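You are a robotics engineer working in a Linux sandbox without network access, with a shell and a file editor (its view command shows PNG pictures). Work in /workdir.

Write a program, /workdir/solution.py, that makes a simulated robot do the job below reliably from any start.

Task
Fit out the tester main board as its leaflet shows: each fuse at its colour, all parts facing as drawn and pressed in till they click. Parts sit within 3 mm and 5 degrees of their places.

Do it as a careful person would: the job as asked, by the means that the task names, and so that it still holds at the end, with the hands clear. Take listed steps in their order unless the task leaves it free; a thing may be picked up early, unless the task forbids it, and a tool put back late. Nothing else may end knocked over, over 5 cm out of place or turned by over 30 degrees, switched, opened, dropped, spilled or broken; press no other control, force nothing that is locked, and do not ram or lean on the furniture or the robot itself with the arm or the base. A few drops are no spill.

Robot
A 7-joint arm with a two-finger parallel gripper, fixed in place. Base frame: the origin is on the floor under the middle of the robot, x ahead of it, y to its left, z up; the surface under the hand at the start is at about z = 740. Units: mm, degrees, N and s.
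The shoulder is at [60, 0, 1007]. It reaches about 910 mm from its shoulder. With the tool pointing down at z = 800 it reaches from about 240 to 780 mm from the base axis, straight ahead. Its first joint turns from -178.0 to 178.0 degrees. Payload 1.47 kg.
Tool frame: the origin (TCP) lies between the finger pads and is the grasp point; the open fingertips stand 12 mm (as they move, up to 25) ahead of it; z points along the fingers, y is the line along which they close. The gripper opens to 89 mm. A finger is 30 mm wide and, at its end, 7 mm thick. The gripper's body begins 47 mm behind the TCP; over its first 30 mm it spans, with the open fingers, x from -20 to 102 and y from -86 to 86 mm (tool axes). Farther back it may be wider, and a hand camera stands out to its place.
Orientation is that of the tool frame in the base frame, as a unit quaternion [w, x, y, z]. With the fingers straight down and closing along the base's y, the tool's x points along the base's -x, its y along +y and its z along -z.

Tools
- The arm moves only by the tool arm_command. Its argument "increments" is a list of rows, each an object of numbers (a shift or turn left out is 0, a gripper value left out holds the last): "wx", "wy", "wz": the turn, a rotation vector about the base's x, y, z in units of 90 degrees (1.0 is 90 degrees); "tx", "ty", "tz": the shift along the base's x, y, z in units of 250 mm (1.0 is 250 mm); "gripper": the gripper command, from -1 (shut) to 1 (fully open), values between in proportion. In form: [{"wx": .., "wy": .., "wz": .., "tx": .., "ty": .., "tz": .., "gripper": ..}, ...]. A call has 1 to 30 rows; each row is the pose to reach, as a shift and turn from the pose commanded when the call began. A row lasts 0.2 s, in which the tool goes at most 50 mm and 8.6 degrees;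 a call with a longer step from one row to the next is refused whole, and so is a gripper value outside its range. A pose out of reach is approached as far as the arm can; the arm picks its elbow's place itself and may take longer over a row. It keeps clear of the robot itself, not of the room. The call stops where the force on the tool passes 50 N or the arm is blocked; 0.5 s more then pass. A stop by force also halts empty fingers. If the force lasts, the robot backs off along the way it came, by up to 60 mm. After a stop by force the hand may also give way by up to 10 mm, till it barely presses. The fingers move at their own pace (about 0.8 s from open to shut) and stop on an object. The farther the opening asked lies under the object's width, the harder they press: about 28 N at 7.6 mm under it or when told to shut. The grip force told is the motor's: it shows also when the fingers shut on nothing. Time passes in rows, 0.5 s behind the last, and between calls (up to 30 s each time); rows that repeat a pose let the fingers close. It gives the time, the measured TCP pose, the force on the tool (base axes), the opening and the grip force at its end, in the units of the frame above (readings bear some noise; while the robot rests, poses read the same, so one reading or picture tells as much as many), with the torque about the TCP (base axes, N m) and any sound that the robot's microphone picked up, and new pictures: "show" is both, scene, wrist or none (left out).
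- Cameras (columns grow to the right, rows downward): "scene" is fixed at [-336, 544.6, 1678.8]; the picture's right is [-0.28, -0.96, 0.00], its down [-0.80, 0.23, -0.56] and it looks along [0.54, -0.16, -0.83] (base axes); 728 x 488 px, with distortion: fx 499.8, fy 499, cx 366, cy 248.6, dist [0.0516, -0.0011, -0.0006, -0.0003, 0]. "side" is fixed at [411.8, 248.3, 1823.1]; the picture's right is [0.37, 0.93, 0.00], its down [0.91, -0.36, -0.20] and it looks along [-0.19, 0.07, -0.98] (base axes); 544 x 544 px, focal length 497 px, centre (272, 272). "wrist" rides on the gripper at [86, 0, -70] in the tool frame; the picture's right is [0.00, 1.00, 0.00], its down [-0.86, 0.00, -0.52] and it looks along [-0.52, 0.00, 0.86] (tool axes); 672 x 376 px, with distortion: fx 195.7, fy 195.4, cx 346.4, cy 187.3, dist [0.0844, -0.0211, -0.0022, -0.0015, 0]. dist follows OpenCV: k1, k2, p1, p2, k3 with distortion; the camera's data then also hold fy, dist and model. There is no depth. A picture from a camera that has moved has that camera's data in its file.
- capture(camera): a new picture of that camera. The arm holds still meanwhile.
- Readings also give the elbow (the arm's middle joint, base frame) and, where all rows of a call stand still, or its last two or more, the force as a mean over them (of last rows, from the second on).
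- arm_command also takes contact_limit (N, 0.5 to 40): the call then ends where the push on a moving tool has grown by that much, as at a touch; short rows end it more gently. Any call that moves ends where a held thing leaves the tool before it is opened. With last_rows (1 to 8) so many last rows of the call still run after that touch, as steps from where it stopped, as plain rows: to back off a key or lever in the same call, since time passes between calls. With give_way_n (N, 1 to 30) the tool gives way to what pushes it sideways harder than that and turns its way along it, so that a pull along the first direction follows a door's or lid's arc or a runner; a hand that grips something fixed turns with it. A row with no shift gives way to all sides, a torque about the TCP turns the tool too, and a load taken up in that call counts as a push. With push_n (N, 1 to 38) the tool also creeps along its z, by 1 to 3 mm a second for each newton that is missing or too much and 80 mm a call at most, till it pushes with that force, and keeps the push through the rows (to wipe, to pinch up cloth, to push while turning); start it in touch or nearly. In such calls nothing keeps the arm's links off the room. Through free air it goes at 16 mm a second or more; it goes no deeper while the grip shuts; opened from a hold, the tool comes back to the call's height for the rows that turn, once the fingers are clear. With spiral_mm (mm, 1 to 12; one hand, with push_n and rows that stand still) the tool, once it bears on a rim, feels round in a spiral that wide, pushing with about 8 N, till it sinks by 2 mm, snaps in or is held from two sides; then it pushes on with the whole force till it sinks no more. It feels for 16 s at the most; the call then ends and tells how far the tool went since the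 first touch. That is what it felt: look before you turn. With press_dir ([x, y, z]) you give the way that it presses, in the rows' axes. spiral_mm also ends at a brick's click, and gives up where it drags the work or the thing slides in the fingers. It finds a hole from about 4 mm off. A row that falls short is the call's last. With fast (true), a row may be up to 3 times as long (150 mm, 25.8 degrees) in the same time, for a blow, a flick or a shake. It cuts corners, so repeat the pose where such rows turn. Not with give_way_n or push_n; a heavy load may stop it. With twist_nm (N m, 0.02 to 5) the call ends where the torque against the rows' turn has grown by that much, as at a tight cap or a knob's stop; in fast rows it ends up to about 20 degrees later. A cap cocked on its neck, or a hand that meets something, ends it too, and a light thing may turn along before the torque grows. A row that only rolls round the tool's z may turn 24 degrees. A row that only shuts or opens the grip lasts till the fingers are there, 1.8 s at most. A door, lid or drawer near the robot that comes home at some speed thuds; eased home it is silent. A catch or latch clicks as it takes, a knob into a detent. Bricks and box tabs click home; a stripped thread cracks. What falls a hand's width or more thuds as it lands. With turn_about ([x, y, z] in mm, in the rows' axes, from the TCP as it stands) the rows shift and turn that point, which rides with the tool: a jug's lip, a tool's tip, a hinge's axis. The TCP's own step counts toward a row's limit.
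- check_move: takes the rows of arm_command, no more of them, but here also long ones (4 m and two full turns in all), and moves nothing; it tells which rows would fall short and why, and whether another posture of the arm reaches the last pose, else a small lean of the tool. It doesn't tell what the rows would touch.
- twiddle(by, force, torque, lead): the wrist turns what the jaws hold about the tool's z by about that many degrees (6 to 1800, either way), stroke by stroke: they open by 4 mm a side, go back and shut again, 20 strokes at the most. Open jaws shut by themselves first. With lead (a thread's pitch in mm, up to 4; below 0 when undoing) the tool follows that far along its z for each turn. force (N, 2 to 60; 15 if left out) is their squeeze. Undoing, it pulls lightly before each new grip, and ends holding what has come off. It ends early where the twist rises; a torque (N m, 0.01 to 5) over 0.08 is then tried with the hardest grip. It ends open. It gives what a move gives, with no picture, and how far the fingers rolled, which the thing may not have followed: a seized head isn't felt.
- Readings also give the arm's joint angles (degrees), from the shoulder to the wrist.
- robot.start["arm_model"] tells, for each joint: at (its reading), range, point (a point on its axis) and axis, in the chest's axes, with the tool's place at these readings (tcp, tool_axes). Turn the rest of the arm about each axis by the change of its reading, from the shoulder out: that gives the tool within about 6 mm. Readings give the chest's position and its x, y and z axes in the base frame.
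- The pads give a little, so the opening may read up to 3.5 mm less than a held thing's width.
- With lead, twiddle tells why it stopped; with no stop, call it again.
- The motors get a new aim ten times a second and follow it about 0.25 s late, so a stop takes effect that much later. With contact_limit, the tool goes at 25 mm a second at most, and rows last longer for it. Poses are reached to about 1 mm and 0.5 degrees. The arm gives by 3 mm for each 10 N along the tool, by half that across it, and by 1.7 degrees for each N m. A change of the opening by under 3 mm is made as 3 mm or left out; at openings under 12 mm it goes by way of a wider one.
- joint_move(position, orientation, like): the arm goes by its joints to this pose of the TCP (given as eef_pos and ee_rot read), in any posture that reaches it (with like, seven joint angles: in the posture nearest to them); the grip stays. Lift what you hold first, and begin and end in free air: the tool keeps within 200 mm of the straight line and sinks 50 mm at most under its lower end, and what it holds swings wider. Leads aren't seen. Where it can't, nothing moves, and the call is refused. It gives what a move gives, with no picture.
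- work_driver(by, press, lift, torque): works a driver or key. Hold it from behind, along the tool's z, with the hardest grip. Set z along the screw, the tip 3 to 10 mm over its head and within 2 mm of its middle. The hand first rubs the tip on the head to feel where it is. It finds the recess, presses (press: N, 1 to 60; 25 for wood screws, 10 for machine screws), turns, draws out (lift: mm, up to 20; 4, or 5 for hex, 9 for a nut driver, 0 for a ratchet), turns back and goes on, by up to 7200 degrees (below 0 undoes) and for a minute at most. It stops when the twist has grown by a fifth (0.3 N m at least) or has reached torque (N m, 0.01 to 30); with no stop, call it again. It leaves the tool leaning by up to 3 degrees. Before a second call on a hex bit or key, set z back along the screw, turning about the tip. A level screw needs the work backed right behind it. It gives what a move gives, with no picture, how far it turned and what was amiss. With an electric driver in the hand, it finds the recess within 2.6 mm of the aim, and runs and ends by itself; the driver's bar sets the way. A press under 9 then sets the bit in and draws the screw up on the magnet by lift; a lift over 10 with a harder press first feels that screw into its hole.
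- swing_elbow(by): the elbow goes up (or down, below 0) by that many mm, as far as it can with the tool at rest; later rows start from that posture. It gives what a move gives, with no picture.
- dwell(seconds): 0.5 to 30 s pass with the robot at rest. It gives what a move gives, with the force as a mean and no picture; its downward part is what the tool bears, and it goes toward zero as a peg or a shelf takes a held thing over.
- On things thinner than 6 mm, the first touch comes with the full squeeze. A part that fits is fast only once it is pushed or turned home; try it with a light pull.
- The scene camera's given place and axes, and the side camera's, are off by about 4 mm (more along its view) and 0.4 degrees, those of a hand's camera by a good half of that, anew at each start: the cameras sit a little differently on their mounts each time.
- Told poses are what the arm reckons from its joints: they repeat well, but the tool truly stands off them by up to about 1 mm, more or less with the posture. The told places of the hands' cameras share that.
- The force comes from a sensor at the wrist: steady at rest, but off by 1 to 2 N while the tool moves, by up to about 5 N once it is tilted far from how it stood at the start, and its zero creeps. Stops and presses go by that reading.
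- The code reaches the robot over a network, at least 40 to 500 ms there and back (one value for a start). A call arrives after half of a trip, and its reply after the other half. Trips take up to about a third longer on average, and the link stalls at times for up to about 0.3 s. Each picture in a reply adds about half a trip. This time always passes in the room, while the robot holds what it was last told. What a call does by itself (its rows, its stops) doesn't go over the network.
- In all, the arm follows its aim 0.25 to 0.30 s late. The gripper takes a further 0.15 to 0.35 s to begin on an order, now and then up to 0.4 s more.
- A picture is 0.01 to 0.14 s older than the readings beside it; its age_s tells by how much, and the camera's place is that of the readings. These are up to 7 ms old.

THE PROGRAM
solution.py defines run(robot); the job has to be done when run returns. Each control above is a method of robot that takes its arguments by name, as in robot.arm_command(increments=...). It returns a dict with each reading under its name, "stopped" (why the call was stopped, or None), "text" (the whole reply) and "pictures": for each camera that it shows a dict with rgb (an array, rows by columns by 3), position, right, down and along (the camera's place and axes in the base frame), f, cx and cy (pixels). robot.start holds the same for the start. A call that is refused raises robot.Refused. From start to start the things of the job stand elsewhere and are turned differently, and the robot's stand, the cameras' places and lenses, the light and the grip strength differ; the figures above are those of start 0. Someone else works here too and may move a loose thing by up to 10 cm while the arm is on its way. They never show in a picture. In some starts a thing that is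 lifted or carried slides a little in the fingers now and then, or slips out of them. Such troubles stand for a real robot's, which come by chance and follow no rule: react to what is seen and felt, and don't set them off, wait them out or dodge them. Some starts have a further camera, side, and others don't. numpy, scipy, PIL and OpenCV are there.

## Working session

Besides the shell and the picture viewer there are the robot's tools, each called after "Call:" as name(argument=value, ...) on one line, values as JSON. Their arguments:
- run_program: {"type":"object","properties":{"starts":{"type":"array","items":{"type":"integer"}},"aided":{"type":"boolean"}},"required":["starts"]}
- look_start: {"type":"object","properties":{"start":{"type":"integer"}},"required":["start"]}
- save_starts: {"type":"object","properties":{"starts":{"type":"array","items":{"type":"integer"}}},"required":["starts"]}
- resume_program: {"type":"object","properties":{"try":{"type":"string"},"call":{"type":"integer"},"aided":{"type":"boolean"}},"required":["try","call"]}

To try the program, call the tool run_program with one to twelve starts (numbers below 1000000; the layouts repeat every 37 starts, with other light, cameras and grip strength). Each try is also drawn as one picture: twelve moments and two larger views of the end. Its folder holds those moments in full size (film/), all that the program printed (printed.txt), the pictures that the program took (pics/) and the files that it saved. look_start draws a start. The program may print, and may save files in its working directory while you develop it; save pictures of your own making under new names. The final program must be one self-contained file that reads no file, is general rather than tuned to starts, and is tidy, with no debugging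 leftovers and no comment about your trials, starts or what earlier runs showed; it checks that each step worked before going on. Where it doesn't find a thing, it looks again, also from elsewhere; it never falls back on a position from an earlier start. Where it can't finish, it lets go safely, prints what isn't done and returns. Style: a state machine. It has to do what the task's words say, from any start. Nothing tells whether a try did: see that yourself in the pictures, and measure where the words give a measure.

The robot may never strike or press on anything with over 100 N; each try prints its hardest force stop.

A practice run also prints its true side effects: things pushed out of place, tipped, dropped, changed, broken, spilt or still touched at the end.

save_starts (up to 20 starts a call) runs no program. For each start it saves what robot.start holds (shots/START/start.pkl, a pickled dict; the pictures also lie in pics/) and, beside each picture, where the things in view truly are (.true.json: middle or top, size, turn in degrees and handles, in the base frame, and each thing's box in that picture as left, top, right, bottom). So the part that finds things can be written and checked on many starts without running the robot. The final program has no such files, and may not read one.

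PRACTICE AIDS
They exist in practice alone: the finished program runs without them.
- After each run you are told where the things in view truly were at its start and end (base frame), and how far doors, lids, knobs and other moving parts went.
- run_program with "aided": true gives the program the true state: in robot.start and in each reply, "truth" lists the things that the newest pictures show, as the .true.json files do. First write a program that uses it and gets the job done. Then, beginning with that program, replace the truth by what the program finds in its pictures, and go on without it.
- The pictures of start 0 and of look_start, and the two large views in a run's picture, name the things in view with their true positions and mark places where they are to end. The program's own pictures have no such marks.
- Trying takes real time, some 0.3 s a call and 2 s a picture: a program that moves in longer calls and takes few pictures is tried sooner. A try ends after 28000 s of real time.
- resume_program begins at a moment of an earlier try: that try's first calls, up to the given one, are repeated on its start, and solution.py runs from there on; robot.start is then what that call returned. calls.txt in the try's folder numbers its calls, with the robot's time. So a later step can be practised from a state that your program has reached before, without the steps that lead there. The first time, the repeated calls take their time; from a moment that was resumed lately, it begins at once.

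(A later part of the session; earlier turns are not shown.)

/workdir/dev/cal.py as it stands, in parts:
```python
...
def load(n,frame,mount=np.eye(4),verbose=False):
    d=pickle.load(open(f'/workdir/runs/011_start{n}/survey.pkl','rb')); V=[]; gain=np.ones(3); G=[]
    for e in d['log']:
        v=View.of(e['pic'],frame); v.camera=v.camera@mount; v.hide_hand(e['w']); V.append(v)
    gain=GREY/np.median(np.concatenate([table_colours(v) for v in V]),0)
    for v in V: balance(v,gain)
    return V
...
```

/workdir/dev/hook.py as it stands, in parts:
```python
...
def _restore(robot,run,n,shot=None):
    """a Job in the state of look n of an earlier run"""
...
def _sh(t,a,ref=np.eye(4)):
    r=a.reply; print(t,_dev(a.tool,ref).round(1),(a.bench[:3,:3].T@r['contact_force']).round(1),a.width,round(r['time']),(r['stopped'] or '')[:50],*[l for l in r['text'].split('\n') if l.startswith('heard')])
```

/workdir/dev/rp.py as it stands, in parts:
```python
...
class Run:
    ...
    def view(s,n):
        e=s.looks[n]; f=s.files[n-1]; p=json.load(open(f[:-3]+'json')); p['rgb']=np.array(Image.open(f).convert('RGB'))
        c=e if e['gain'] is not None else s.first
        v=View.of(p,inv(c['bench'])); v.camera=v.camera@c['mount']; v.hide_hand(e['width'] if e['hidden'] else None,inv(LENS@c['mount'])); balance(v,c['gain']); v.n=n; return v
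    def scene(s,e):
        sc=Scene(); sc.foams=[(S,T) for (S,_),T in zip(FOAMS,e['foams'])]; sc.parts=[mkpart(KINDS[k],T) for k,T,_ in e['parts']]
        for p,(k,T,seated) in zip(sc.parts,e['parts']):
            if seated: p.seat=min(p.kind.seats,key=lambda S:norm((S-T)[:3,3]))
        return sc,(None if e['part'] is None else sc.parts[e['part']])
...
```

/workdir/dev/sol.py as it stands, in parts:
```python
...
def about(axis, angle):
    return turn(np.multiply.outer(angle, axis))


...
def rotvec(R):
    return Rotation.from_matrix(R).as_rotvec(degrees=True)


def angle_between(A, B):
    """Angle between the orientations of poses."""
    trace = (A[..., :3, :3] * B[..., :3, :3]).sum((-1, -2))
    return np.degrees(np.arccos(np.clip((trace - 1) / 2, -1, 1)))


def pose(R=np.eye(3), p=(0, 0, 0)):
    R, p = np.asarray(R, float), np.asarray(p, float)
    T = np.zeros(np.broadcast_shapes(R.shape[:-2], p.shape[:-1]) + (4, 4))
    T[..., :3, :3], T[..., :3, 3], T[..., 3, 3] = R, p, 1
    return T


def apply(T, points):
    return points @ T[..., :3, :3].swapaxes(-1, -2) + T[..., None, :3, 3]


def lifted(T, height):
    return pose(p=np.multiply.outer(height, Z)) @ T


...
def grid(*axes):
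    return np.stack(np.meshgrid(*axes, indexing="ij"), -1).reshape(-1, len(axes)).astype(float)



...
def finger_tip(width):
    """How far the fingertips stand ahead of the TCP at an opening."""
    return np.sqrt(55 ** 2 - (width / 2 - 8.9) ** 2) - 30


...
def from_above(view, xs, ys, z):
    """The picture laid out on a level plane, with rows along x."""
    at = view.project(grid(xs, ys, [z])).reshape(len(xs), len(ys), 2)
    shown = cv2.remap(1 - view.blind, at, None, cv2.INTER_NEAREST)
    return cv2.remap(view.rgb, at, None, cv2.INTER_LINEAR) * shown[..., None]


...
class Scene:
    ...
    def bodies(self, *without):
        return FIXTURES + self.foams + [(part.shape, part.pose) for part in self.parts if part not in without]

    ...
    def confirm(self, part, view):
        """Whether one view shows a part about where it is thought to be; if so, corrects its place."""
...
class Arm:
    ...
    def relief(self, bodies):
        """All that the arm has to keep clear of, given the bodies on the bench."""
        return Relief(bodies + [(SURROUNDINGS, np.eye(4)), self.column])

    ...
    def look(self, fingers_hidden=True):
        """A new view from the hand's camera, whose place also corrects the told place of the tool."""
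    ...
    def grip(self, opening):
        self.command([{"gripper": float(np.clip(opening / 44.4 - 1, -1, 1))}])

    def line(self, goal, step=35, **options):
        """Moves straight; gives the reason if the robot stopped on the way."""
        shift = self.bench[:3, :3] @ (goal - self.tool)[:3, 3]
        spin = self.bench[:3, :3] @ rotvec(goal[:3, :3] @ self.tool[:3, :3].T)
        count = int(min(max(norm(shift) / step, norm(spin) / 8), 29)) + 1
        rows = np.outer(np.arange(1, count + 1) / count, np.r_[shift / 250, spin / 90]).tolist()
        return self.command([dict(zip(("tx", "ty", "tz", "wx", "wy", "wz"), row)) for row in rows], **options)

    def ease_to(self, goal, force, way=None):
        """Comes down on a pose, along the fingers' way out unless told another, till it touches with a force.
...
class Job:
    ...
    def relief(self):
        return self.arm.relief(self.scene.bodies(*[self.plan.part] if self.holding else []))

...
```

```bash
cd /workdir && cat dev/hook.py dev/build.py dev/last.py; echo ------; awk '/^def run\(robot\)/{c++} c>=2' solution.py | tail -80
```

```text
# ================= DEV HOOK
import pickle as _pk, time as _tm, traceback as _tb
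_L=open('log.txt','a',buffering=1); _E=[]; _n=[0]
def _log(*a): print(*[str([float(f'{v:.1f}') if abs(v)<30 else int(round(v)) for v in x.ravel()]).replace(' ','').replace('.0,',',').replace('.0]',']') if isinstance(x,np.ndarray) else (f'{x:.2f}' if isinstance(x,(float,np.floating)) else x) for x in a],file=_L)
def _dev(A,B): return np.r_[(A-B)[:3,3],rotvec(A[:3,:3]@B[:3,:3].T)]
def _desc(p):
    g=p.grasp; a=p.part.pose@g['pose']; b=p.goal@g['pose']; lean=lambda T:f"{np.degrees(np.arccos(min(1,-T[2,2])))*np.sign(T[2,0]+1e-6):.0f}"
    return f"{p.part.kind.name} {p.part.middle.round().astype(int).tolist()} up{p.part.pose[2,:3].round(1).tolist()} ".replace(', ',',')+f"{'SKEW ' if np.isnan(g['width']) else ''}{'xyz'[abs(g['pose'][:3,1]).argmax()]} h{g['hold']:.0f} +{g['opening']-g['span']} {lean(a)}>{lean(b)} s{p.score:.1f} "+(f'IN {p.seat[0,3]:.0f}' if p.seat is not None else f"park{p.goal[:2,3].round().astype(int).tolist()} up{p.goal[2,:3].round().astype(int).tolist()}".replace(' ',''))
def _snap(tag,**k):
    j=_J[0]; _E.append(dict(tag=tag,n=_n[0],parts=[(KINDS.index(p.kind),p.pose.copy(),p.seat is not None) for p in j.scene.parts],foams=[T for _,T in j.scene.foams],bench=j.arm.bench,mount=j.arm.mount,gain=j.arm.gain,tool=j.arm.tool,joints=j.arm.joints,width=j.arm.width,
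        part=j.scene.parts.index(j.plan.part) if j.plan and j.plan.part in j.scene.parts else None,grasp=j.plan and j.plan.grasp.copy(),goal=j.plan and j.plan.goal,**k)); _pk.dump(_E[-1],_P); _P.flush()
_P=open('events.pkl','ab'); _J=[]
def _wrap(o,name,after=None,before=None):
    f=getattr(o,name) if not isinstance(o,dict) else o[name]
    def g(*a,**k):
        pre=before(*a,**k) if before else None
        t=_tm.process_time(); r=f(*a,**k)
        if after: after(r,pre,_tm.process_time()-t,*a,**k)
        return r
    g.__name__=name
    o.__setitem__(name,g) if isinstance(o,dict) else setattr(o,name,g)
def _looked(v,pre,t,arm,**k): _n[0]+=1; v.n=_n[0]; _snap('look',camera=v.camera,hidden=k.get('fingers_hidden',True))
_wrap(Arm,'look',_looked); _wrap(Job,'__init__',before=lambda j,r:_J.append(j))
_wrap(Job,'next_plan',lambda p,pre,t,j,due:(_log(f"[{j.arm.reply['time']:.0f}s] PLAN",p and _desc(p),f'cpu{t:.0f}',*( ['q',p.part.fit.quality,'l',int(p.part.fit.lead)] if p and not p.part.moves else [])),_snap('plan')))
def _parts(ps):
    for p in ps: _log('   ',p.kind.name,p.middle,p.pose[2,:3],'q',p.fit.quality,'l',int(p.fit.lead))
_wrap(Scene,'start_over',lambda r,pre,t,s,v:(_log('SURVEY',len(v),'parts',len(s.parts),f'cpu{t:.0f}','missing',[k.name for k in KINDS if s.missing(k)],'mount',_dev(_J[0].arm.mount,np.eye(4))),_snap('survey')))
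def _rev(r,pre,t,s,v,pt):
    _log('  EXAMINE',pt,[x.n for x in v],f'cpu{t:.0f}','dropped',[(p.kind.name,p.middle.round().tolist(),round(p.fit.quality,1)) for p in pre if p not in s.parts])
    for p in s.parts:
        if p not in pre or pre[p] is not p.pose: _log('   ','new' if p not in pre else _dev(p.pose,pre[p]),p.kind.name,p.middle,p.pose[2,:3],'q',p.fit.quality,'l',int(p.fit.lead))
    _snap('revise',point=pt)
_wrap(Scene,'revise',_rev,lambda s,v,pt:{p:p.pose for p in s.parts})
_F=[]; _wrap(Fit,'__init__',lambda r,pre,t,f,*a,**k:(_F.append(f),_F.__delitem__(slice(0,-8))))
_wrap(Scene,'confirm',lambda r,pre,t,s,p,v:_log('  confirm',v.n,r,_dev(p.pose,pre)[[0,1,5]],'q',np.array([f.quality for f in _F[-2:]]),'a',int(_F[-1].area)),lambda s,p,v:p.pose)
def _inh(f,pre,t,kind,v,bodies,exp,moves):
    T=_J[0].arm.tool; _log('  inhand',v.n,_dev(inv(T)@f.pose@pose(p=kind.shape.middle),inv(T)@exp@pose(p=kind.shape.middle)),'c',f.colours,'e',f.edges,'a',int(f.area),'w',_J[0].arm.width,np.array([(x.score-_F[-1].score*0)/kind.shape.typical_area for x in _F])); _snap('inhand',expected=exp,fit=f.pose)
_wrap(globals(),'fit_in_hand',_inh,lambda *a:_F.clear())
def _ease(r,pre,t,a,goal,force,*k):
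    if r>1.5 and not (force==3 and 2.5<r<5.5): _log('  ease left',r,(a.tool-goal)[:3,3],'F',np.array(a.reply['contact_force']),(a.reply['stopped'] or '')[:45])
_wrap(Arm,'ease_to',_ease)
def _push(r,pre,t,a,*x):
    j=_J[0]; home=j.offset@j.plan.goal@j.plan.grasp['pose']; _log('  push' if x else '  SPIRAL',r,'off',j.offset[:2,3],'from',(pre[0]-home)[:3,3],'to',_dev(a.tool,home),f"{a.reply['time']-pre[1]:.0f}s",[l[-22:] for l in a.reply['text'].split('\n') if 'since' in l or 'heard' in l],(a.reply['stopped'] or '')[17:50])
for _m in ('push_down','feel_in'): _wrap(Arm,_m,_push,lambda a,*x:(a.tool,a.reply['time']))
def _cmd(r,pre,t,a,*x,**k):
    s=a.reply['stopped']; h=[l for l in a.reply['text'].split('\n') if l.startswith('heard')]
    if 'push_n' not in k and (h and h!=['heard: snap'] or s and 'as much as was asked' not in s): _log('  !!',s and s[:100],h,a.tool[:3,3],'w',a.width,'F',np.array(a.reply['contact_force']),a.joints.round())
_wrap(Arm,'command',_cmd)
def _sw(r,pre,t,a,g,q):
    if not r or abs(a.joints-q).max()>15 or 'heard' in a.reply['text']: _log('  swing',r,q.round(),a.joints.round(),[l for l in a.reply['text'].split('\n') if l.startswith('heard')])
_wrap(Arm,'swing_to',_sw)
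_wrap(Trouble,'__init__',before=lambda e,m:_log('  TROUBLE',m,_J[0].arm.tool[:3,3],'w',_J[0].arm.width,(_J[0].arm.reply.get('stopped') or '')[:90],_J[0].arm.joints.round()))
def _car(j):
    p=j.plan
    if getattr(j,'_seen',None) is not p and _E[-1]['tag']!='plan' and not any(e['tag']=='plan' for e in _E[-2:]): _log('  replan','BACK' if p is j.way_back else _desc(p))
    if not np.isnan(p.grasp['width']) and abs(j.arm.width-p.grasp['width'])>1.2: _log('  width',j.arm.width,p.grasp['width'])
_wrap(Job,'carry',before=_car)
_wrap(Job,'pick',lambda r,pre,t,j:(abs(j.arm.width-pre)>1.5) and _log('  WIDTH',j.arm.width,pre),lambda j:float(j.plan.grasp['width']))
_wrap(Scene,'in_seat',lambda r,pre,t,s,p,v:_log('  seat',r,p.kind.name,_dev(_F[-2].pose,p.pose),'q',_F[-2].quality,'rev',_F[-1].score/_F[-2].score))
_run=run
def run(robot):
    try: _run(robot)
    except Exception: _log(_tb.format_exc()); raise
    finally: _log('END',_J[0].arm.reply['time'],'pictures',_n[0],'cpu',_tm.process_time(),'troubles',_J[0].troubles)
def _restore(robot,run,n,shot=None):
    """a Job in the state of look n of an earlier run"""
    import glob,os
    d=glob.glob(f'/workdir/runs/{run}')[0]; f=open(d+'/events.pkl','rb')
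    while True:
        e=_pk.load(f)
        if e['tag']=='look' and e['n']==n: break
    s0=_pk.load(open(d+'/start.pkl' if os.path.exists(d+'/start.pkl') else f"/workdir/shots/{run.split('start')[1]}/start.pkl",'rb'))
    for k in ('arm_model','chest axes','chest position'): robot.start[k]=s0[k]
    j=Job(robot); a=j.arm; a.use_bench(e['bench']); a.mount,a.gain=e['mount'],e['gain']; j.surveys=1
    j.scene.foams=[(S,T) for (S,_),T in zip(FOAMS,e['foams'])]
    for k,T,seated in e['parts']:
        p=Part(KINDS[k],type('F',(),dict(pose=T,quality=4,lead=999,score=9))(),[]); p.examined=True; j.scene.parts.append(p)
        if seated: p.seat=min(p.kind.seats,key=lambda S:norm((S-T)[:3,3]))
    a.look(); j.e=e; j.part=None if e['part'] is None else j.scene.parts[e['part']]
    return j
_wrap(Job,'__init__',lambda r,pre,t,j,robot:_pk.dump({k:v for k,v in robot.start.items() if k!='pictures'},open('start.pkl','wb')))
def _sh(t,a,ref=np.eye(4)):
    r=a.reply; print(t,_dev(a.tool,ref).round(1),(a.bench[:3,:3].T@r['contact_force']).round(1),a.width,round(r['time']),(r['stopped'] or '')[:50],*[l for l in r['text'].split('\n') if l.startswith('heard')])
import glob,sys,os
os.chdir('/workdir')
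s=''.join(open(f).read() for f in sorted(glob.glob('src/*.py'))).rstrip()+'\n'
open('dev/sol.py','w').write(s)
if '-f' in sys.argv: open('solution.py','w').write(s)
if '-d' in sys.argv: open('solution.py','w').write(s+open('dev/hook.py').read()+(sys.argv[-1] if sys.argv[-1]!='-d' else '')+'\n')
import cv2,glob,sys,numpy as np
d=sorted(glob.glob('/workdir/runs/0*'))[-1] if len(sys.argv)<3 else glob.glob('/workdir/runs/'+sys.argv[2])[0]; n=int(sys.argv[1])
f=sorted(glob.glob(d+'/pics/*wrist.png'))[-n:]; im=[cv2.imread(x)[30:290,160:530] for x in f]; im+=[im[0]*0]*(-len(im)%3)
cv2.imwrite('/tmp/a.png',np.vstack([np.hstack(im[i:i+3]) for i in range(0,len(im),3)]))
------
def run(robot):
    try: _run(robot)
    except Exception: _log(_tb.format_exc()); raise
    finally: _log('END',_J[0].arm.reply['time'],'pictures',_n[0],'cpu',_tm.process_time(),'troubles',_J[0].troubles)
def _restore(robot,run,n,shot=None):
    """a Job in the state of look n of an earlier run"""
    import glob,os
    d=glob.glob(f'/workdir/runs/{run}')[0]; f=open(d+'/events.pkl','rb')
    while True:
        e=_pk.load(f)
        if e['tag']=='look' and e['n']==n: break
    s0=_pk.load(open(d+'/start.pkl' if os.path.exists(d+'/start.pkl') else f"/workdir/shots/{run.split('start')[1]}/start.pkl",'rb'))
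    for k in ('arm_model','chest axes','chest position'): robot.start[k]=s0[k]
    j=Job(robot); a=j.arm; a.use_bench(e['bench']); a.mount,a.gain=e['mount'],e['gain']; j.surveys=1
    j.scene.foams=[(S,T) for (S,_),T in zip(FOAMS,e['foams'])]
    for k,T,seated in e['parts']:
        p=Part(KINDS[k],type('F',(),dict(pose=T,quality=4,lead=999,score=9))(),[]); p.examined=True; j.scene.parts.append(p)
        if seated: p.seat=min(p.kind.seats,key=lambda S:norm((S-T)[:3,3]))
    a.look(); j.e=e; j.part=None if e['part'] is None else j.scene.parts[e['part']]
    return j
_wrap(Job,'__init__',lambda r,pre,t,j,robot:_pk.dump({k:v for k,v in robot.start.items() if k!='pictures'},open('start.pkl','wb')))
def _sh(t,a,ref=np.eye(4)):
    r=a.reply; print(t,_dev(a.tool,ref).round(1),(a.bench[:3,:3].T@r['contact_force']).round(1),a.width,round(r['time']),(r['stopped'] or '')[:50],*[l for l in r['text'].split('\n') if l.startswith('heard')])

def run(robot):
    import os
    name="022_"+os.getcwd().split("_")[-1]; n=int([l for l in open(f"/workdir/runs/{name}/log.txt") if "confirm" in l][-1].split()[1])
    j=_restore(robot,name,n); a=j.arm; p=j.part; rel=a.relief(j.scene.bodies())
    j.scene.confirm(p,a.look()); P=p.pose
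    R=np.diag([-1.,1,-1])
    opts=[P@pose(about(Z,y)@R,(0,0,0.5+finger_tip(29))) for y in (90,-90)]
    g=min(opts,key=lambda T:angle_between(T,a.tool)); 
    a.line(lifted(g,25)); a.ease_to(lifted(g,-1),4); a.grip(0); _sh("shut",a,g); a.look()
    side=g[:3,1]*np.sign(g[:3,1]@(j.scene.foams[0][1]-P)[:3,3])
    pivot=P[:3,3]+21.5*side; axis=np.cross(Z,side)
    for ang in (4,8,12,16,22,28):
        T=lifted(pose(about(axis,ang),pivot)@pose(p=-pivot)@g,-4)
        a.line(T,5); _sh(ang,a,T)
        if ang==12: a.reply=robot.dwell(seconds=20); _sh("dw",a,T); a.look()
        if a.width>32.3: break
    a.look()
```

Call:
resume_program(try="022_start9", call=42)

```text
start 9: the program ran to its end; ended at 122 s after 15 calls; force stops 0; side effects: tb foam a is still touched; tb fuse3 is still touched; picture: runs/023_start9/film.png
truly, at the start (base frame, mm): load module middle [513.0, -61.0, 754.0], turned 178.0 degrees; load module middle [295.0, 18.0, 754.0], turned -121.0 degrees; load module middle [388.0, -49.0, 752.0], turned 161.0 degrees; load module middle [327.0, -219.0, 754.0], turned -125.0 degrees; blue relay middle [304.0, 275.0, 751.0], turned 148.0 degrees; blue relay middle [323.0, 134.0, 754.0], turned -61.0 degrees; blue relay middle [301.0, 174.0, 751.0], turned 62.0 degrees; blue relay middle [337.0, 478.0, 754.0], turned 11.0 degrees; green blade fuse middle [383.0, 343.0, 765.0], turned -90.0 degrees; red blade fuse middle [405.0, 492.0, 744.0], turned -38.0 degrees; yellow blade fuse middle [369.0, 298.0, 744.0], turned 85.0 degrees; orange blade fuse middle [469.0, 397.0, 765.0], turned -1.0 degrees; green terminal block middle [548.0, -184.0, 747.0], turned 96.0 degrees; green terminal block middle [444.0, -225.0,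 747.0], turned 78.0 degrees; green terminal block middle [288.0, -88.0, 747.0], turned 90.0 degrees; green terminal block middle [272.0, -144.0, 747.0], turned 0.0 degrees
truly, at the end (base frame, mm): load module middle [513.0, -61.0, 754.0], turned 178.0 degrees; load module middle [295.0, 18.0, 754.0], turned -121.0 degrees; load module middle [388.0, -49.0, 752.0], turned 161.0 degrees; load module middle [327.0, -219.0, 754.0], turned -125.0 degrees; blue relay middle [304.0, 275.0, 751.0], turned 148.0 degrees; blue relay middle [323.0, 134.0, 754.0], turned -61.0 degrees; blue relay middle [301.0, 174.0, 751.0], turned 62.0 degrees; blue relay middle [337.0, 478.0, 754.0], turned 11.0 degrees; green blade fuse middle [382.0, 343.0, 764.0], turned -90.0 degrees; red blade fuse middle [405.0, 492.0, 744.0], turned -38.0 degrees; yellow blade fuse middle [369.0, 298.0, 744.0], turned 85.0 degrees; orange blade fuse middle [466.0, 397.0, 768.0], turned -1.0 degrees; green terminal block middle [548.0, -184.0, 747.0], turned 96.0 degrees; green terminal block middle [444.0, -225.0, 747.0], turned 78.0 degrees; green terminal block middle [288.0, -88.0, 747.0], turned 90.0 degrees; green terminal block middle [272.0, -144.0, 747.0], turned 0.0 degrees
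shut [-0.1 -0.3 -0.9 -0.2  0.  -0.2] [-0.5  0.6  0.7] 29.2 94 
4 [-0.5  0.5  2.2 -1.3  0.2 -0.2] [1.  1.1 4.3] 29.2 95 
8 [-0.8  0.5  1.9  0.   0.2 -0. ] [0.5 0.2 8.1] 30.4 96 
12 [-0.9  0.4  2.2  0.5  0.2 -0.2] [ 0.9  1.4 10.5] 31.2 97 
dw [-1.  -0.5  2.4  1.2  0.2  0.4] [ 1.3 -1.9 10.6] 29.5 118 
16 [-0.7  0.5  1.5 -1.1  0.   0.2] [ 1.2 -0.1 12.5] 30.0 119 
22 [-1.   0.7  1.7  0.4  0.1 -0.5] [ 1.3  1.5 15.1] 31.6 120 
28 [-0.8  1.5  1.9  0.3  0.3 -0.3] [-0.8  4.3 16.9] 32.4 121
```

```bash
cd /workdir && python3 dev/last.py 3
```

```text
(no output)
```

View /tmp/a.png

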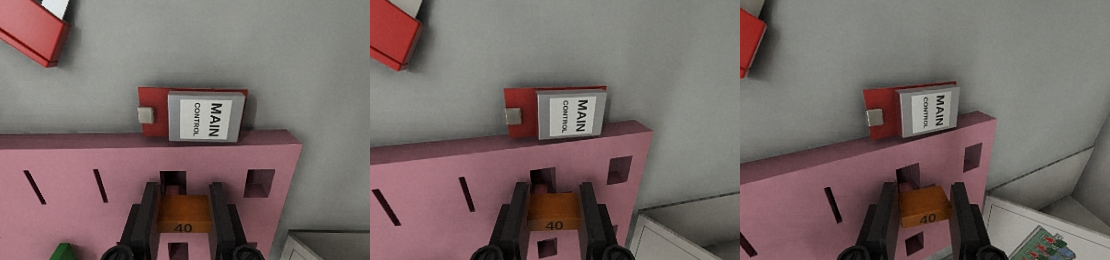

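```bash
cd /workdir && cat > /tmp/t1.py <<'EOF'
def _tr(robot,a,P):
    r=robot.capture(camera="wrist"); c=(a.bench@P)[:3,3]
    ts=[t for t in r["truth"] if "fuse" in str(t.get("name",t)) ]
    t=min(ts,key=lambda t:norm(np.array(t["middle"])[:2]-c[:2]))
    return {k:v for k,v in t.items() if k not in("box","size","name","handles")}
def run(robot):
    import os
    name="022_"+os.getcwd().split("_")[-1]; n=int([l for l in open(f"/workdir/runs/{name}/log.txt") if "confirm" in l][-1].split()[1])
    j=_restore(robot,name,n); a=j.arm; p=j.part; rel=a.relief(j.scene.bodies())
    j.scene.confirm(p,a.look()); P=p.pose
    R=np.diag([-1.,1,-1])
    opts=[P@pose(about(Z,y)@R,(0,0,0.5+finger_tip(29))) for y in (90,-90)]
    g=min(opts,key=lambda T:angle_between(T,a.tool)); 
    a.line(lifted(g,25)); a.ease_to(lifted(g,-1),4); a.grip(0); _sh("shut",a,g); print(_tr(robot,a,P))
    side=g[:3,1]*np.sign(g[:3,1]@(j.scene.foams[0][1]-P)[:3,3])
    pivot=P[:3,3]+21.5*side; axis=np.cross(Z,side)
    for ang in (5,10,15,20,25,30,36,42,48):
        T=lifted(pose(about(axis,ang),pivot)@pose(p=-pivot)@g,-4)
        a.line(T,5); a.reply=robot.dwell(seconds=3); _sh(ang,a,T); print("   tq",round(1000*(a.bench[:3,:3].T@a.reply["torque"])@axis),list(_tr(robot,a,P).values()))
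        if a.width>35 or a.width<20: break
EOF
python3 dev/build.py -d "$(cat /tmp/t1.py)"; python3 -c "
import json;d=json.load(open('/workdir/shots/9/pics/000_scene.true.json'));print(str(d)[:600])"
```

```text
{'time_s': 0.0, 'things': [{'name': 'load module', 'centre': [513.0, -61.0, 754.0], 'size': [32.0, 24.0, 28.0], 'yaw': 178.0, 'tilt': 180, 'foot_top_z': [740.0, 768.0], 'box': [351, 193, 368, 207]}, {'name': 'load module', 'centre': [295.0, 18.0, 754.0], 'size': [32.0, 24.0, 28.0], 'yaw': -121.0, 'tilt': 0, 'foot_top_z': [740.0, 768.0], 'box': [422, 244, 440, 260]}, {'name': 'load module', 'centre': [388.0, -49.0, 752.0], 'size': [32.0, 24.0, 28.0], 'yaw': 161.0, 'tilt': 93, 'foot_top_z': [739.0, 765.0], 'box': [396, 211, 412, 229]}, {'name': 'load module', 'centre': [327.0, -219.0, 754.0], 's
```

```bash
cd /workdir && sed -i 's/t\["middle"\]/t["centre"]/; s/ts=\[t for t in r\["truth"\] if "fuse" in str(t.get("name",t)) \]/tt=r["truth"]; tt=tt["things"] if isinstance(tt,dict) else tt; ts=[t for t in tt if "fuse" in t["name"]]/' /tmp/t1.py && python3 dev/build.py -d "$(cat /tmp/t1.py)"; python3 - <<'EOF'
import json
for s in range(27):
    for c in ('scene',):
        d=json.load(open(f'/workdir/shots/{s}/pics/000_{c}.true.json'))
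        print(s,[(t['name'][:3],int(t['centre'][2]),t['yaw'],t.get('tilt')) for t in d['things'] if 'fuse' in t['name'] and t['centre'][2]>755])
print({t['name'] for t in d['things']})
EOF
```

```text
0 [('red', 765, -45.0, 0)]
1 [('yel', 765, -45.0, 0), ('ora', 765, -128.0, 0)]
2 [('red', 765, -45.0, 0)]
3 [('ora', 758, -137.0, 48)]
4 [('gre', 765, -45.0, 0), ('ora', 765, -45.0, 0)]
5 [('gre', 765, -45.0, 0), ('red', 765, -45.0, 0)]
6 []
7 [('red', 765, 51.0, 0)]
8 [('red', 765, -45.0, 0)]
9 [('gre', 765, -90.0, 0), ('ora', 765, -1.0, 0)]
10 [('red', 765, -45.0, 0)]
11 [('yel', 765, -45.0, 0), ('ora', 765, -45.0, 0)]
12 [('gre', 765, -90.0, 0), ('red', 765, -90.0, 0)]
13 [('gre', 765, -167.0, 0), ('yel', 765, -81.0, 0)]
14 [('gre', 765, -90.0, 0), ('red', 765, -90.0, 0)]
15 [('yel', 765, -45.0, 0)]
16 [('gre', 765, -45.0, 0), ('yel', 765, -45.0, 0)]
17 [('yel', 765, -45.0, 0)]
18 [('yel', 765, -45.0, 0)]
19 []
20 [('gre', 765, 45.0, 0), ('red', 765, -45.0, 0)]
21 [('gre', 764, -166.0, 4), ('red', 765, -45.0, 0), ('yel', 765, -45.0, 0)]
22 [('red', 765, -45.0, 0)]
23 [('yel', 765, -45.0, 0)]
24 [('gre', 765, -46.0, 0), ('yel', 764, 9.0, 8)]
25 [('yel', 765, -45.0, 0)]
26 [('red', 765, -90.0, 0)]
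{'red blade fuse', 'load module', 'blue relay', 'orange blade fuse', 'green blade fuse', 'yellow blade fuse', 'green terminal block'}
```

Call:
resume_program(try="022_start9", call=42, aided=true)

```text
start 9: the program ran to its end; ended at 141 s after 33 calls; force stops 0; side effects: tb fuse3 is still touched; tb foam a is still touched; picture: runs/024_start9/film.png
truly, at the start (base frame, mm): load module middle [513.0, -61.0, 754.0], turned 178.0 degrees; load module middle [295.0, 18.0, 754.0], turned -121.0 degrees; load module middle [388.0, -49.0, 752.0], turned 161.0 degrees; load module middle [327.0, -219.0, 754.0], turned -125.0 degrees; blue relay middle [304.0, 275.0, 751.0], turned 148.0 degrees; blue relay middle [323.0, 134.0, 754.0], turned -61.0 degrees; blue relay middle [301.0, 174.0, 751.0], turned 62.0 degrees; blue relay middle [337.0, 478.0, 754.0], turned 11.0 degrees; green blade fuse middle [383.0, 343.0, 765.0], turned -90.0 degrees; red blade fuse middle [405.0, 492.0, 744.0], turned -38.0 degrees; yellow blade fuse middle [369.0, 298.0, 744.0], turned 85.0 degrees; orange blade fuse middle [469.0, 397.0, 765.0], turned -1.0 degrees; green terminal block middle [548.0, -184.0, 747.0], turned 96.0 degrees; green terminal block middle [444.0, -225.0, 747.0], turned 78.0 degrees; green terminal block middle [288.0, -88.0, 747.0], turned 90.0 degrees; green terminal block middle [272.0, -144.0, 747.0], turned 0.0 degrees
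truly, at the end (base frame, mm): load module middle [513.0, -61.0, 754.0], turned 178.0 degrees; load module middle [295.0, 18.0, 754.0], turned -121.0 degrees; load module middle [327.0, -219.0, 754.0], turned -125.0 degrees; blue relay middle [304.0, 275.0, 751.0], turned 148.0 degrees; blue relay middle [323.0, 134.0, 754.0], turned -61.0 degrees; blue relay middle [301.0, 174.0, 751.0], turned 62.0 degrees; blue relay middle [337.0, 478.0, 754.0], turned 11.0 degrees; green blade fuse middle [380.0, 343.0, 764.0], turned -90.0 degrees; red blade fuse middle [405.0, 492.0, 744.0], turned -38.0 degrees; yellow blade fuse middle [369.0, 298.0, 744.0], turned 85.0 degrees; orange blade fuse middle [463.0, 397.0, 769.0], turned -1.0 degrees; green terminal block middle [548.0, -184.0, 747.0], turned 96.0 degrees; green terminal block middle [444.0, -225.0, 747.0], turned 78.0 degrees; controller module middle [473.0, 448.0, 749.0], turned -93.0 degrees; long parts holder middle [409.0, 375.0, 750.0], turned -90.0 degrees; blue banana plug middle [433.0, 536.0, 746.0], turned 0.0 degrees
shut [-0.4  0.  -0.7  0.1 -0.  -0.2] [-0.   0.   2.2] 29.2 93 
{'centre': [468.0, 397.0, 765.0], 'yaw': -1.0, 'tilt': 0, 'foot_top_z': [748.0, 782.0]}
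5 [-0.3  0.3  1.8 -0.3  0.2  0.2] [-0.2  0.8  4.2] 29.2 98 
   tq -219 [[468.0, 397.0, 765.0], -1.0, 4, [748.0, 783.0]]
10 [-0.1  0.4  1.8 -0.1  0.1  0. ] [1.4 0.  7.2] 30.0 103 
   tq -391 [[467.0, 397.0, 766.0], -1.0, 7, [747.0, 785.0]]
15 [ 0.   0.5  1.6  0.1  0.2 -0.2] [1.5 1.3 9.3] 30.4 108 
   tq -501 [[467.0, 397.0, 767.0], -1.0, 10, [747.0, 786.0]]
20 [-0.2  0.9  1.8  0.3 -0.   0. ] [ 3.4  1.  12.5] 31.2 114 
   tq -473 [[467.0, 397.0, 767.0], -1.0, 12, [748.0, 787.0]]
25 [-0.1  1.2  1.6  0.1  0.  -0.3] [ 3.1  3.6 13.8] 31.6 119 
   tq -390 [[466.0, 397.0, 768.0], -1.0, 14, [748.0, 788.0]]
30 [-0.3  1.7  1.8  0.2  0.2 -0.2] [ 2.8  4.8 17.3] 32.4 124 
   tq -331 [[466.0, 397.0, 768.0], -1.0, 16, [748.0, 789.0]]
36 [-0.3  2.   2.3  0.3  0.2 -0.2] [ 1.5  8.5 19.3] 32.9 130 
   tq -213 [[466.0, 397.0, 769.0], -1.0, 18, [748.0, 789.0]]
42 [-0.3  2.   2.1  0.7  0.  -0.1] [ 2.  10.7 25. ] 33.1 135 
   tq -73 [[465.0, 397.0, 769.0], -1.0, 20, [748.0, 790.0]]
48 [-0.5  0.5  2.6 -0.4  0.  -0.3] [ 1.4 11.9 30.3] 32.9 140 
   tq -302 [[463.0, 397.0, 769.0], -1.0, 22, [748.0, 791.0]]
```

```bash
cd /workdir && cat dev/cal.py | head -40; cat dev/rp.py | head -60; ls runs/022_start1 runs/022_start1/pics | head -50; cat runs/022_start1/log.txt | cut -c1-200
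```

```text
from sol import *
import pickle,time,sys,glob,json
np.set_printoptions(precision=2,suppress=True,linewidth=170)
STARTS=(0,1,2,4,6,9,10,12,13,20,21,24)
def load(n,frame,mount=np.eye(4),verbose=False):
    d=pickle.load(open(f'/workdir/runs/011_start{n}/survey.pkl','rb')); V=[]; gain=np.ones(3); G=[]
    for e in d['log']:
        v=View.of(e['pic'],frame); v.camera=v.camera@mount; v.hide_hand(e['w']); V.append(v)
    gain=GREY/np.median(np.concatenate([table_colours(v) for v in V]),0)
    for v in V: balance(v,gain)
    return V
def truth(n):
    return list({tuple(t['centre']):t for f in glob.glob(f'/workdir/shots/{n}/pics/*.true.json') for t in json.load(open(f))['things']}.values())
if __name__=='__main__':
    out={}
    for n in STARTS:
        t=time.time(); s=pickle.load(open(f'../shots/{n}/start.pkl','rb'))
        B=spot_board([View.of(p,np.eye(4)) for p in s['pictures'].values()],754); t1=time.time()
        V=load(n,inv(B),verbose=n in (0,20)); T=slide_to_fit(V,BOARD,np.eye(4),10); t2=time.time()
        T2,mount,q=calibrate(V,T); err=np.zeros((1,6)); B2=B@T2
        print(n,T[:3,3],T2[:3,3]-T[:3,3],B2[:3,3],rotvec(B2[:3,:3]),'m',mount[:3,3],rotvec(mount[:3,:3]),round(q,2),len(err),err.std(0),np.diff([t,t1,t2,time.time()]))
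        out[n]=(B2,mount)
    pickle.dump(out,open('cal.pkl','wb'))
from det import *
from PIL import Image
class Run:
    def __init__(s,d):
        s.d=glob.glob(f'/workdir/runs/{d}*')[0]; s.E=[]; f=open(s.d+'/events.pkl','rb')
        while True:
            try: s.E.append(pickle.load(f))
            except Exception: break
        s.files=[f for f in sorted(glob.glob(s.d+'/pics/*_wrist.png'),key=lambda f:int(f.split('/')[-1].split('_')[0])) if not f.endswith('/000_wrist.png')]
        s.looks={e['n']:e for e in s.E if e['tag']=='look'}; s.first=next((e for e in s.E if e['tag']=='survey'),None)
    def view(s,n):
        e=s.looks[n]; f=s.files[n-1]; p=json.load(open(f[:-3]+'json')); p['rgb']=np.array(Image.open(f).convert('RGB'))
        c=e if e['gain'] is not None else s.first
        v=View.of(p,inv(c['bench'])); v.camera=v.camera@c['mount']; v.hide_hand(e['width'] if e['hidden'] else None,inv(LENS@c['mount'])); balance(v,c['gain']); v.n=n; return v
    def scene(s,e):
        sc=Scene(); sc.foams=[(S,T) for (S,_),T in zip(FOAMS,e['foams'])]; sc.parts=[mkpart(KINDS[k],T) for k,T,_ in e['parts']]
        for p,(k,T,seated) in zip(sc.parts,e['parts']):
            if seated: p.seat=min(p.kind.seats,key=lambda S:norm((S-T)[:3,3]))
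        return sc,(None if e['part'] is None else sc.parts[e['part']])
    def inhand(s,n):
        e=next(e for e in s.E if e['tag']=='inhand' and e['n']==n); sc,p=s.scene(e); v=s.view(n)
        return e,p,v,sc.bodies(p)+[(finger_shape(round(e['width'])),e['tool'])]
def show(p,k=2): return cv2.resize((255*(p.rgb.clip(0,255)/255)**.75).astype(np.uint8),None,fx=k,fy=k,interpolation=cv2.INTER_CUBIC)
if __name__=='__main__':
    r=Run(sys.argv[2]); ims=[]
    for n in map(int,sys.argv[3:]):
        if sys.argv[1]=='h':
            e,p,v,b=r.inhand(n); q=v.patch(apply(e['expected'],p.shape.middle[None])[0],32,3).against(b)
            ims+=[show(q,1),overlay(q,p.shape,e['expected'],1),overlay(q,p.shape,e['fit'],1)]
        elif sys.argv[1]=='p':
            e=r.looks[n]; sc,p=r.scene(e); q=r.view(n).patch(p.middle,48,2).against(sc.bodies(p)); ims+=[show(q,1),overlay(q,p.shape,p.pose,1)]
        else: ims.append(show(r.view(n),1))
    sheet(ims,2 if sys.argv[1]=='f' else 6,'/tmp/a.png')
runs/022_start1:
calls.txt
events.pkl
film
film.png
log.txt
pics
printed.txt
solution.py
start.pkl

runs/022_start1/pics:
000_scene.json
000_scene.png
000_side.json
000_side.png
000_wrist.json
000_wrist.png
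004_wrist.json
004_wrist.png
006_wrist.json
006_wrist.png
008_wrist.json
008_wrist.png
011_wrist.json
011_wrist.png
013_wrist.json
013_wrist.png
015_wrist.json
015_wrist.png
018_wrist.json
018_wrist.png
020_wrist.json
020_wrist.png
022_wrist.json
022_wrist.png
025_wrist.json
025_wrist.png
027_wrist.json
027_wrist.png
029_wrist.json
029_wrist.png
031_wrist.json
031_wrist.png
034_wrist.json
034_wrist.png
036_wrist.json
036_wrist.png
039_wrist.json
039_wrist.png
SURVEY 19 parts 17 cpu27 missing [] mount [-0.7,0.5,-2.1,-0.1,-0.2,-0.1]
  confirm 20 True [0.1,0.4,0.6] q [4.2,4.2] a 525
```

```bash
cd /workdir/dev && export OMP_NUM_THREADS=1 OPENBLAS_NUM_THREADS=1 && cat > fo.py <<'EOF'
from rp import *
ims=[]
for name in sys.argv[1:]:
    r=Run(name); e=r.first; sc,_=r.scene(e); F=e['foams'][0]
    V=[r.view(n) for n in range(1,20)]
    for v in V: v.camera=inv(F)@v.camera
    xs,ys=np.arange(-65,65,0.4),np.arange(-125,125,0.4)
    acc=0;W=0
    for v in V:
        im=from_above(v,xs,ys,6); d=norm(grid(xs,ys,[6])-v.eye,axis=1).reshape(len(xs),len(ys)); w=(im.sum(2)>0)*(200/d)**14
        acc=acc+im*w[...,None]; W=W+w
    im=(255*((acc/(W[...,None]+1e-9)).clip(0,255)/255)**.75).astype(np.uint8).transpose(1,0,2)[::-1].copy()
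    for p in sc.parts:
        T=inv(F)@p.pose
        if 'fuse' in p.kind.name and abs(T[0,3])<60 and abs(T[1,3])<125:
            print(name,p.kind.name,T[:3,3].round(1),rotvec(T[:3,:3]).round(0))
            for x in (-8,8):
                a,b=[apply(T,np.array([[x+s,0,0]]))[0] for s in (-4.1,4.1)]
                f=lambda q:(int((q[0]+65)/0.4),int(len(ys)-(q[1]+125)/0.4))
                cv2.line(im,f(a),f(b),(0,255,255),2)
    ims.append(im)
Image.fromarray(np.hstack(ims)).save('/tmp/a.png')
EOF
python3 fo.py 022_start1/ 022_start9 022_start20 015_start7 022_start13 2>&1 | tail -20
```

```text
Traceback (most recent call last):
  File "/workdir/dev/fo.py", line 4, in <module>
    r=Run(name); e=r.first; sc,_=r.scene(e); F=e['foams'][0]
  File "/workdir/dev/rp.py", line 5, in __init__
    s.d=glob.glob(f'/workdir/runs/{d}*')[0]; s.E=[]; f=open(s.d+'/events.pkl','rb')
                                                       ~~~~^^^^^^^^^^^^^^^^^^^^^^^^
NotADirectoryError: [Errno 20] Not a directory: '/workdir/runs/022_start1/events.pkl/events.pkl'
```

```bash
cd /workdir/dev && export OMP_NUM_THREADS=1 OPENBLAS_NUM_THREADS=1 && sed -i "s#s.d=glob.glob(f'/workdir/runs/{d}\*')\[0\]#s.d=sorted(glob.glob(f'/workdir/runs/{d}*'))[0]#" rp.py && python3 fo.py 022_start1 022_start9 022_start20 015_start7 022_start13 2>&1 | tail -20
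```

```text
022_start1 yellow fuse [31.6  8.7  6. ] [  -1.    1. -180.]
022_start1 orange fuse [-20.6 -22.6   6.4] [  0.   1. -84.]
022_start9 green fuse [ 32.3 -28.4   6.3] [-0. -0. -0.]
022_start9 orange fuse [-21.7  57.6   6.2] [  0.  -0. -91.]
022_start20 green fuse [ 10.1 -51.5   6.5] [  0.   0. -90.]
022_start20 red fuse [-32.    8.7   6. ] [ 0.  0. -0.]
015_start7 red fuse [-43.8  -3.1   6.6] [  0.   0. -84.]
022_start13 yellow fuse [32.5  8.5  6.4] [ 1. -1.  1.]
022_start13 green fuse [ -8.5 -96.3   6.3] [ 1.  1. 95.]
```

View /tmp/a.png

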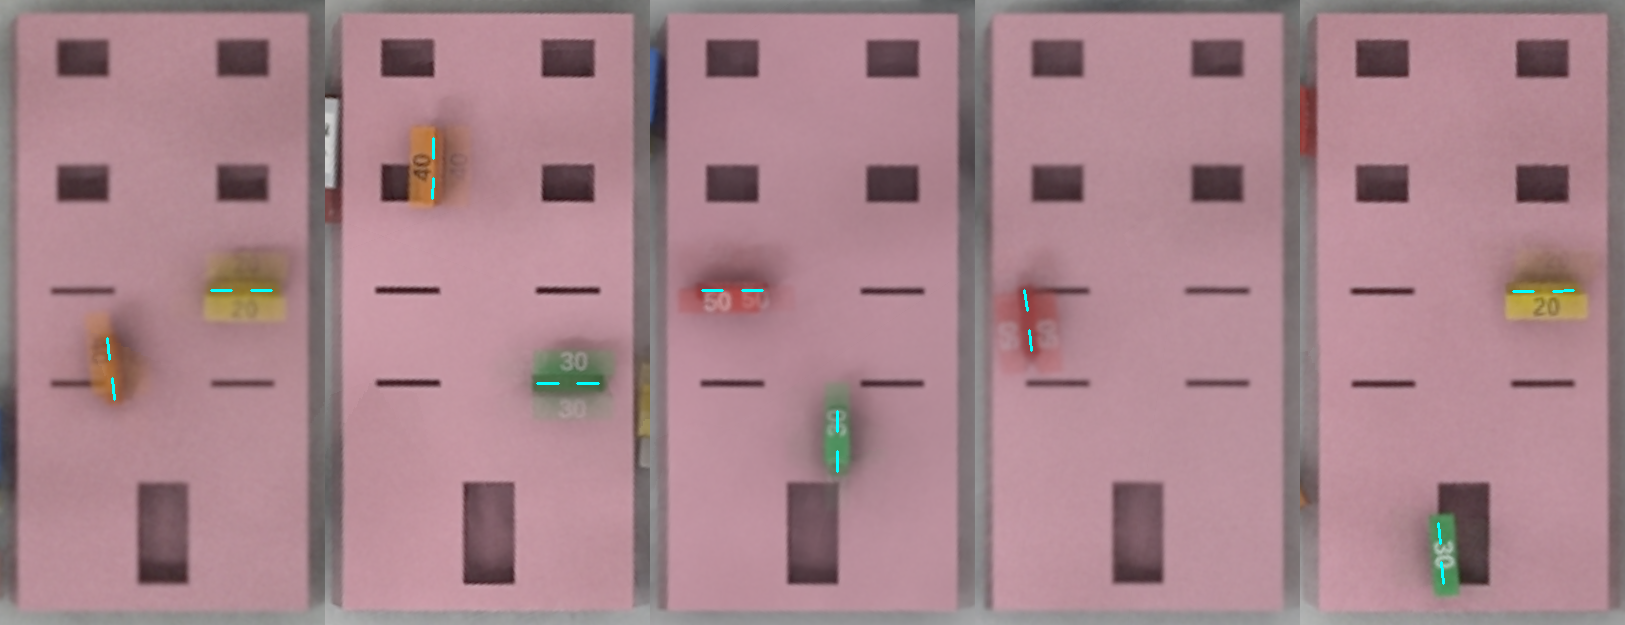

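```bash
cd /workdir && cat > /tmp/t1.py <<'EOF'
def _tr(robot,a,P):
    r=robot.capture(camera="wrist"); c=(a.bench@P)[:3,3]
    tt=r["truth"]; tt=tt["things"] if isinstance(tt,dict) else tt; ts=[t for t in tt if "fuse" in t["name"]]
    t=min(ts,key=lambda t:norm(np.array(t["centre"])[:2]-c[:2]))
    return str([v for k,v in t.items() if k not in("box","size","name","handles")]).replace(".0","").replace(" ","")
def run(robot):
    import os
    name="022_"+os.getcwd().split("_")[-1]; n=int([l for l in open(f"/workdir/runs/{name}/log.txt") if "confirm" in l][-1].split()[1])
    j=_restore(robot,name,n); a=j.arm; p=j.part; rel=a.relief(j.scene.bodies())
    j.scene.confirm(p,a.look()); P=p.pose
    R=np.diag([-1.,1,-1])
    opts=[P@pose(about(Z,y)@R,(0,0,0.5+finger_tip(29))) for y in (90,-90)]
    g=min(opts,key=lambda T:angle_between(T,a.tool)); 
    a.line(lifted(g,25)); a.grip(42); a.ease_to(lifted(g,-1),4)
    side=g[:3,1]*np.sign(g[:3,1]@(j.scene.foams[0][1]-P)[:3,3])
    for k in range(12):
        a.grip(0); w=a.width; t0=_tr(robot,a,P)
        pivot=P[:3,3]+21.5*side; axis=np.cross(Z,side)
        for ang in (6,12,18):
            T=lifted(pose(about(axis,ang),pivot)@pose(p=-pivot)@g,-4)
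            if a.line(T,5): break
        print(k,w,t0,end=" | "); _sh(_tr(robot,a,P),a,T)
        if a.width<20: break
        a.grip(42); a.line(lifted(g,1.5),5); a.line(lifted(g,-1.5),5); side=-side
EOF
python3 dev/build.py -d "$(cat /tmp/t1.py)"
```

```text
(no output)
```

Call:
resume_program(try="022_start20", call=42, aided=true)

```text
start 20: the program ran to its end; ended at 209 s after 113 calls; force stops 0; side effects: tb foam a is still touched; picture: runs/025_start20/film.png
truly, at the start (base frame, mm): load module middle [447.0, 157.0, 754.0], turned 18.0 degrees; load module middle [636.0, 226.0, 754.0], turned -158.0 degrees; load module middle [296.0, 308.0, 754.0], turned -70.0 degrees; load module middle [498.0, 345.0, 752.0], turned 32.0 degrees; blue relay middle [173.0, 742.0, 751.0], turned 129.0 degrees; blue relay middle [377.0, 569.0, 765.0], turned -129.0 degrees; blue relay middle [277.0, 598.0, 756.0], turned -144.0 degrees; blue relay middle [297.0, 779.0, 751.0], turned -89.0 degrees; green blade fuse middle [138.0, 583.0, 765.0], turned 45.0 degrees; red blade fuse middle [151.0, 655.0, 765.0], turned -45.0 degrees; yellow blade fuse middle [256.0, 377.0, 744.0], turned -129.0 degrees; orange blade fuse middle [12.0, 607.0, 744.0], turned 30.0 degrees; green terminal block middle [659.0, 389.0, 747.0], turned -16.0 degrees; green terminal block middle [406.0, 370.0, 761.0], turned 122.0 degrees; green terminal block middle [543.0, 156.0, 747.0], turned -154.0 degrees; green terminal block middle [701.0, 319.0, 747.0], turned 69.0 degrees
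truly, at the end (base frame, mm): load module middle [447.0, 157.0, 754.0], turned 18.0 degrees; load module middle [636.0, 226.0, 754.0], turned -158.0 degrees; load module middle [296.0, 308.0, 754.0], turned -70.0 degrees; load module middle [498.0, 345.0, 752.0], turned 32.0 degrees; blue relay middle [167.0, 743.0, 751.0], turned 136.0 degrees; blue relay middle [377.0, 569.0, 765.0], turned -129.0 degrees; blue relay middle [278.0, 598.0, 756.0], turned -142.0 degrees; blue relay middle [297.0, 779.0, 751.0], turned -89.0 degrees; green blade fuse middle [138.0, 586.0, 773.0], turned 47.0 degrees; red blade fuse middle [149.0, 660.0, 764.0], turned -43.0 degrees; yellow blade fuse middle [256.0, 377.0, 744.0], turned -129.0 degrees; orange blade fuse middle [12.0, 607.0, 744.0], turned 30.0 degrees; green terminal block middle [659.0, 389.0, 747.0], turned -16.0 degrees; green terminal block middle [406.0, 370.0, 761.0], turned 122.0 degrees; green terminal block middle [543.0, 156.0, 747.0], turned -154.0 degrees; green terminal block middle [701.0, 319.0, 747.0], turned 69.0 degrees
0 29.2 [[138,583,765],45,0,[748,782]] | [[140,585,766],45,5,[747,784]] [-0.3 -0.3  2.2  0.  -0.1  0.5] [ 0.8 -3.3 11.3] 32.4 96 
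1 30.4 [[137,583,766],45,4,[748,784]] | [[136,582,766],45,2,[748,784]] [-1.   0.4  2.9  0.4  0.1 -0.1] [ 3.3 -6.1 23.8] 33.2 104 
2 30.0 [[140,585,766],45,4,[748,784]] | [[141,586,767],45,3,[749,784]] [-0.8  1.2  2.4 -0.3  0.   0.1] [-2.3  1.1 22.6] 33.2 113 
3 30.4 [[138,581,767],45,4,[749,785]] | [[137,580,767],45,2,[749,785]] [ 0.3  0.8  2.8  0.2 -0.1 -0.3] [ 8.9 -5.9 36.3] 33.6 123 
4 30.0 [[138,586,767],46,3,[749,785]] | [[140,586,767],47,4,[749,785]] [-1.7 -0.1  2.3  0.1 -0.1 -0.2] [-3.3 -0.8 11.7] 33.2 134 
5 30.4 [[141,580,767],46,3,[749,785]] | [[140,579,768],46,3,[750,786]] [ 1.5  1.8  2.9  0.2 -0.2 -0.1] [10.9  1.8 25.4] 33.6 142 
6 30.4 [[136,583,768],45,4,[750,786]] | [[137,584,769],45,3,[751,787]] [-4.6 -3.4  2.3 -0.2  0.1  0.4] [ -9.3 -17.   30. ] 33.6 152 
7 30.4 [[150,578,769],45,4,[751,787]] | [[126,581,770],46,5,[752,788]] [-10.4  -5.9   2.9  -0.3   1.1   0.4] [-8.  -6.  32.1] 33.2 164 
8 30.8 [[141,583,770],46,4,[752,788]] | [[143,585,771],46,5,[753,789]] [ 0.7  0.4  2.3 -0.1 -0.1  0.2] [ 6.2 -5.2 36.5] 33.2 173 
9 31.2 [[137,580,771],46,7,[752,789]] | [[135,583,771],47,2,[754,789]] [-3.1  2.2  3.1  0.6  0.4 -0. ] [-3.3  0.6 17.8] 34.4 183 
10 29.6 [[136,582,771],47,1,[754,789]] | [[145,588,772],47,9,[753,791]] [-0.   4.5  2.   0.4 -0.   0.1] [-1.4  4.8 18. ] 32.0 194 
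11 31.6 [[138,579,772],47,7,[753,791]] | [[136,577,773],47,2,[755,790]] [ 0.6 -0.5  2.8  0.  -0.4  0.2] [10.5 -7.4 33. ] 34.0 204
```

```bash
cd /workdir && python3 - <<'EOF'
s=open('/tmp/t1.py').read()
s=s[:s.index('    opts=')]+'''    opts=[P@pose(about(Z,y)@R,(0,0,0.5+finger_tip(8.6))) for y in (0,180)]
    g=min(opts,key=lambda T:angle_between(T,a.tool)); 
    a.line(lifted(g,25)); a.grip(20); a.ease_to(lifted(g,-2),4); print((a.tool-g)[2,3]); g=lifted(g,(a.tool-g)[2,3]+0.5)
    side=g[:3,0]*np.sign(g[:3,0]@(j.scene.foams[0][1]-P)[:3,3])
    for k in range(12):
        a.grip(0); w=a.width; t0=_tr(robot,a,P)
        pivot=P[:3,3]+16*side; axis=np.cross(Z,side)
        for ang in (4,13,22):
            T=lifted(pose(about(axis,ang),pivot)@pose(p=-pivot)@g,-5)
            if a.line(T,5): break
        print(k,w,t0,end=" | "); _sh(_tr(robot,a,P),a,T)
        if a.width<4: break
        a.grip(20); a.line(lifted(g,1.5),5); a.line(lifted(g,-1),5); side=-side
'''
open('/tmp/t2.py','w').write(s)
EOF
python3 dev/build.py -d "$(cat /tmp/t2.py)"
```

```text
(no output)
```

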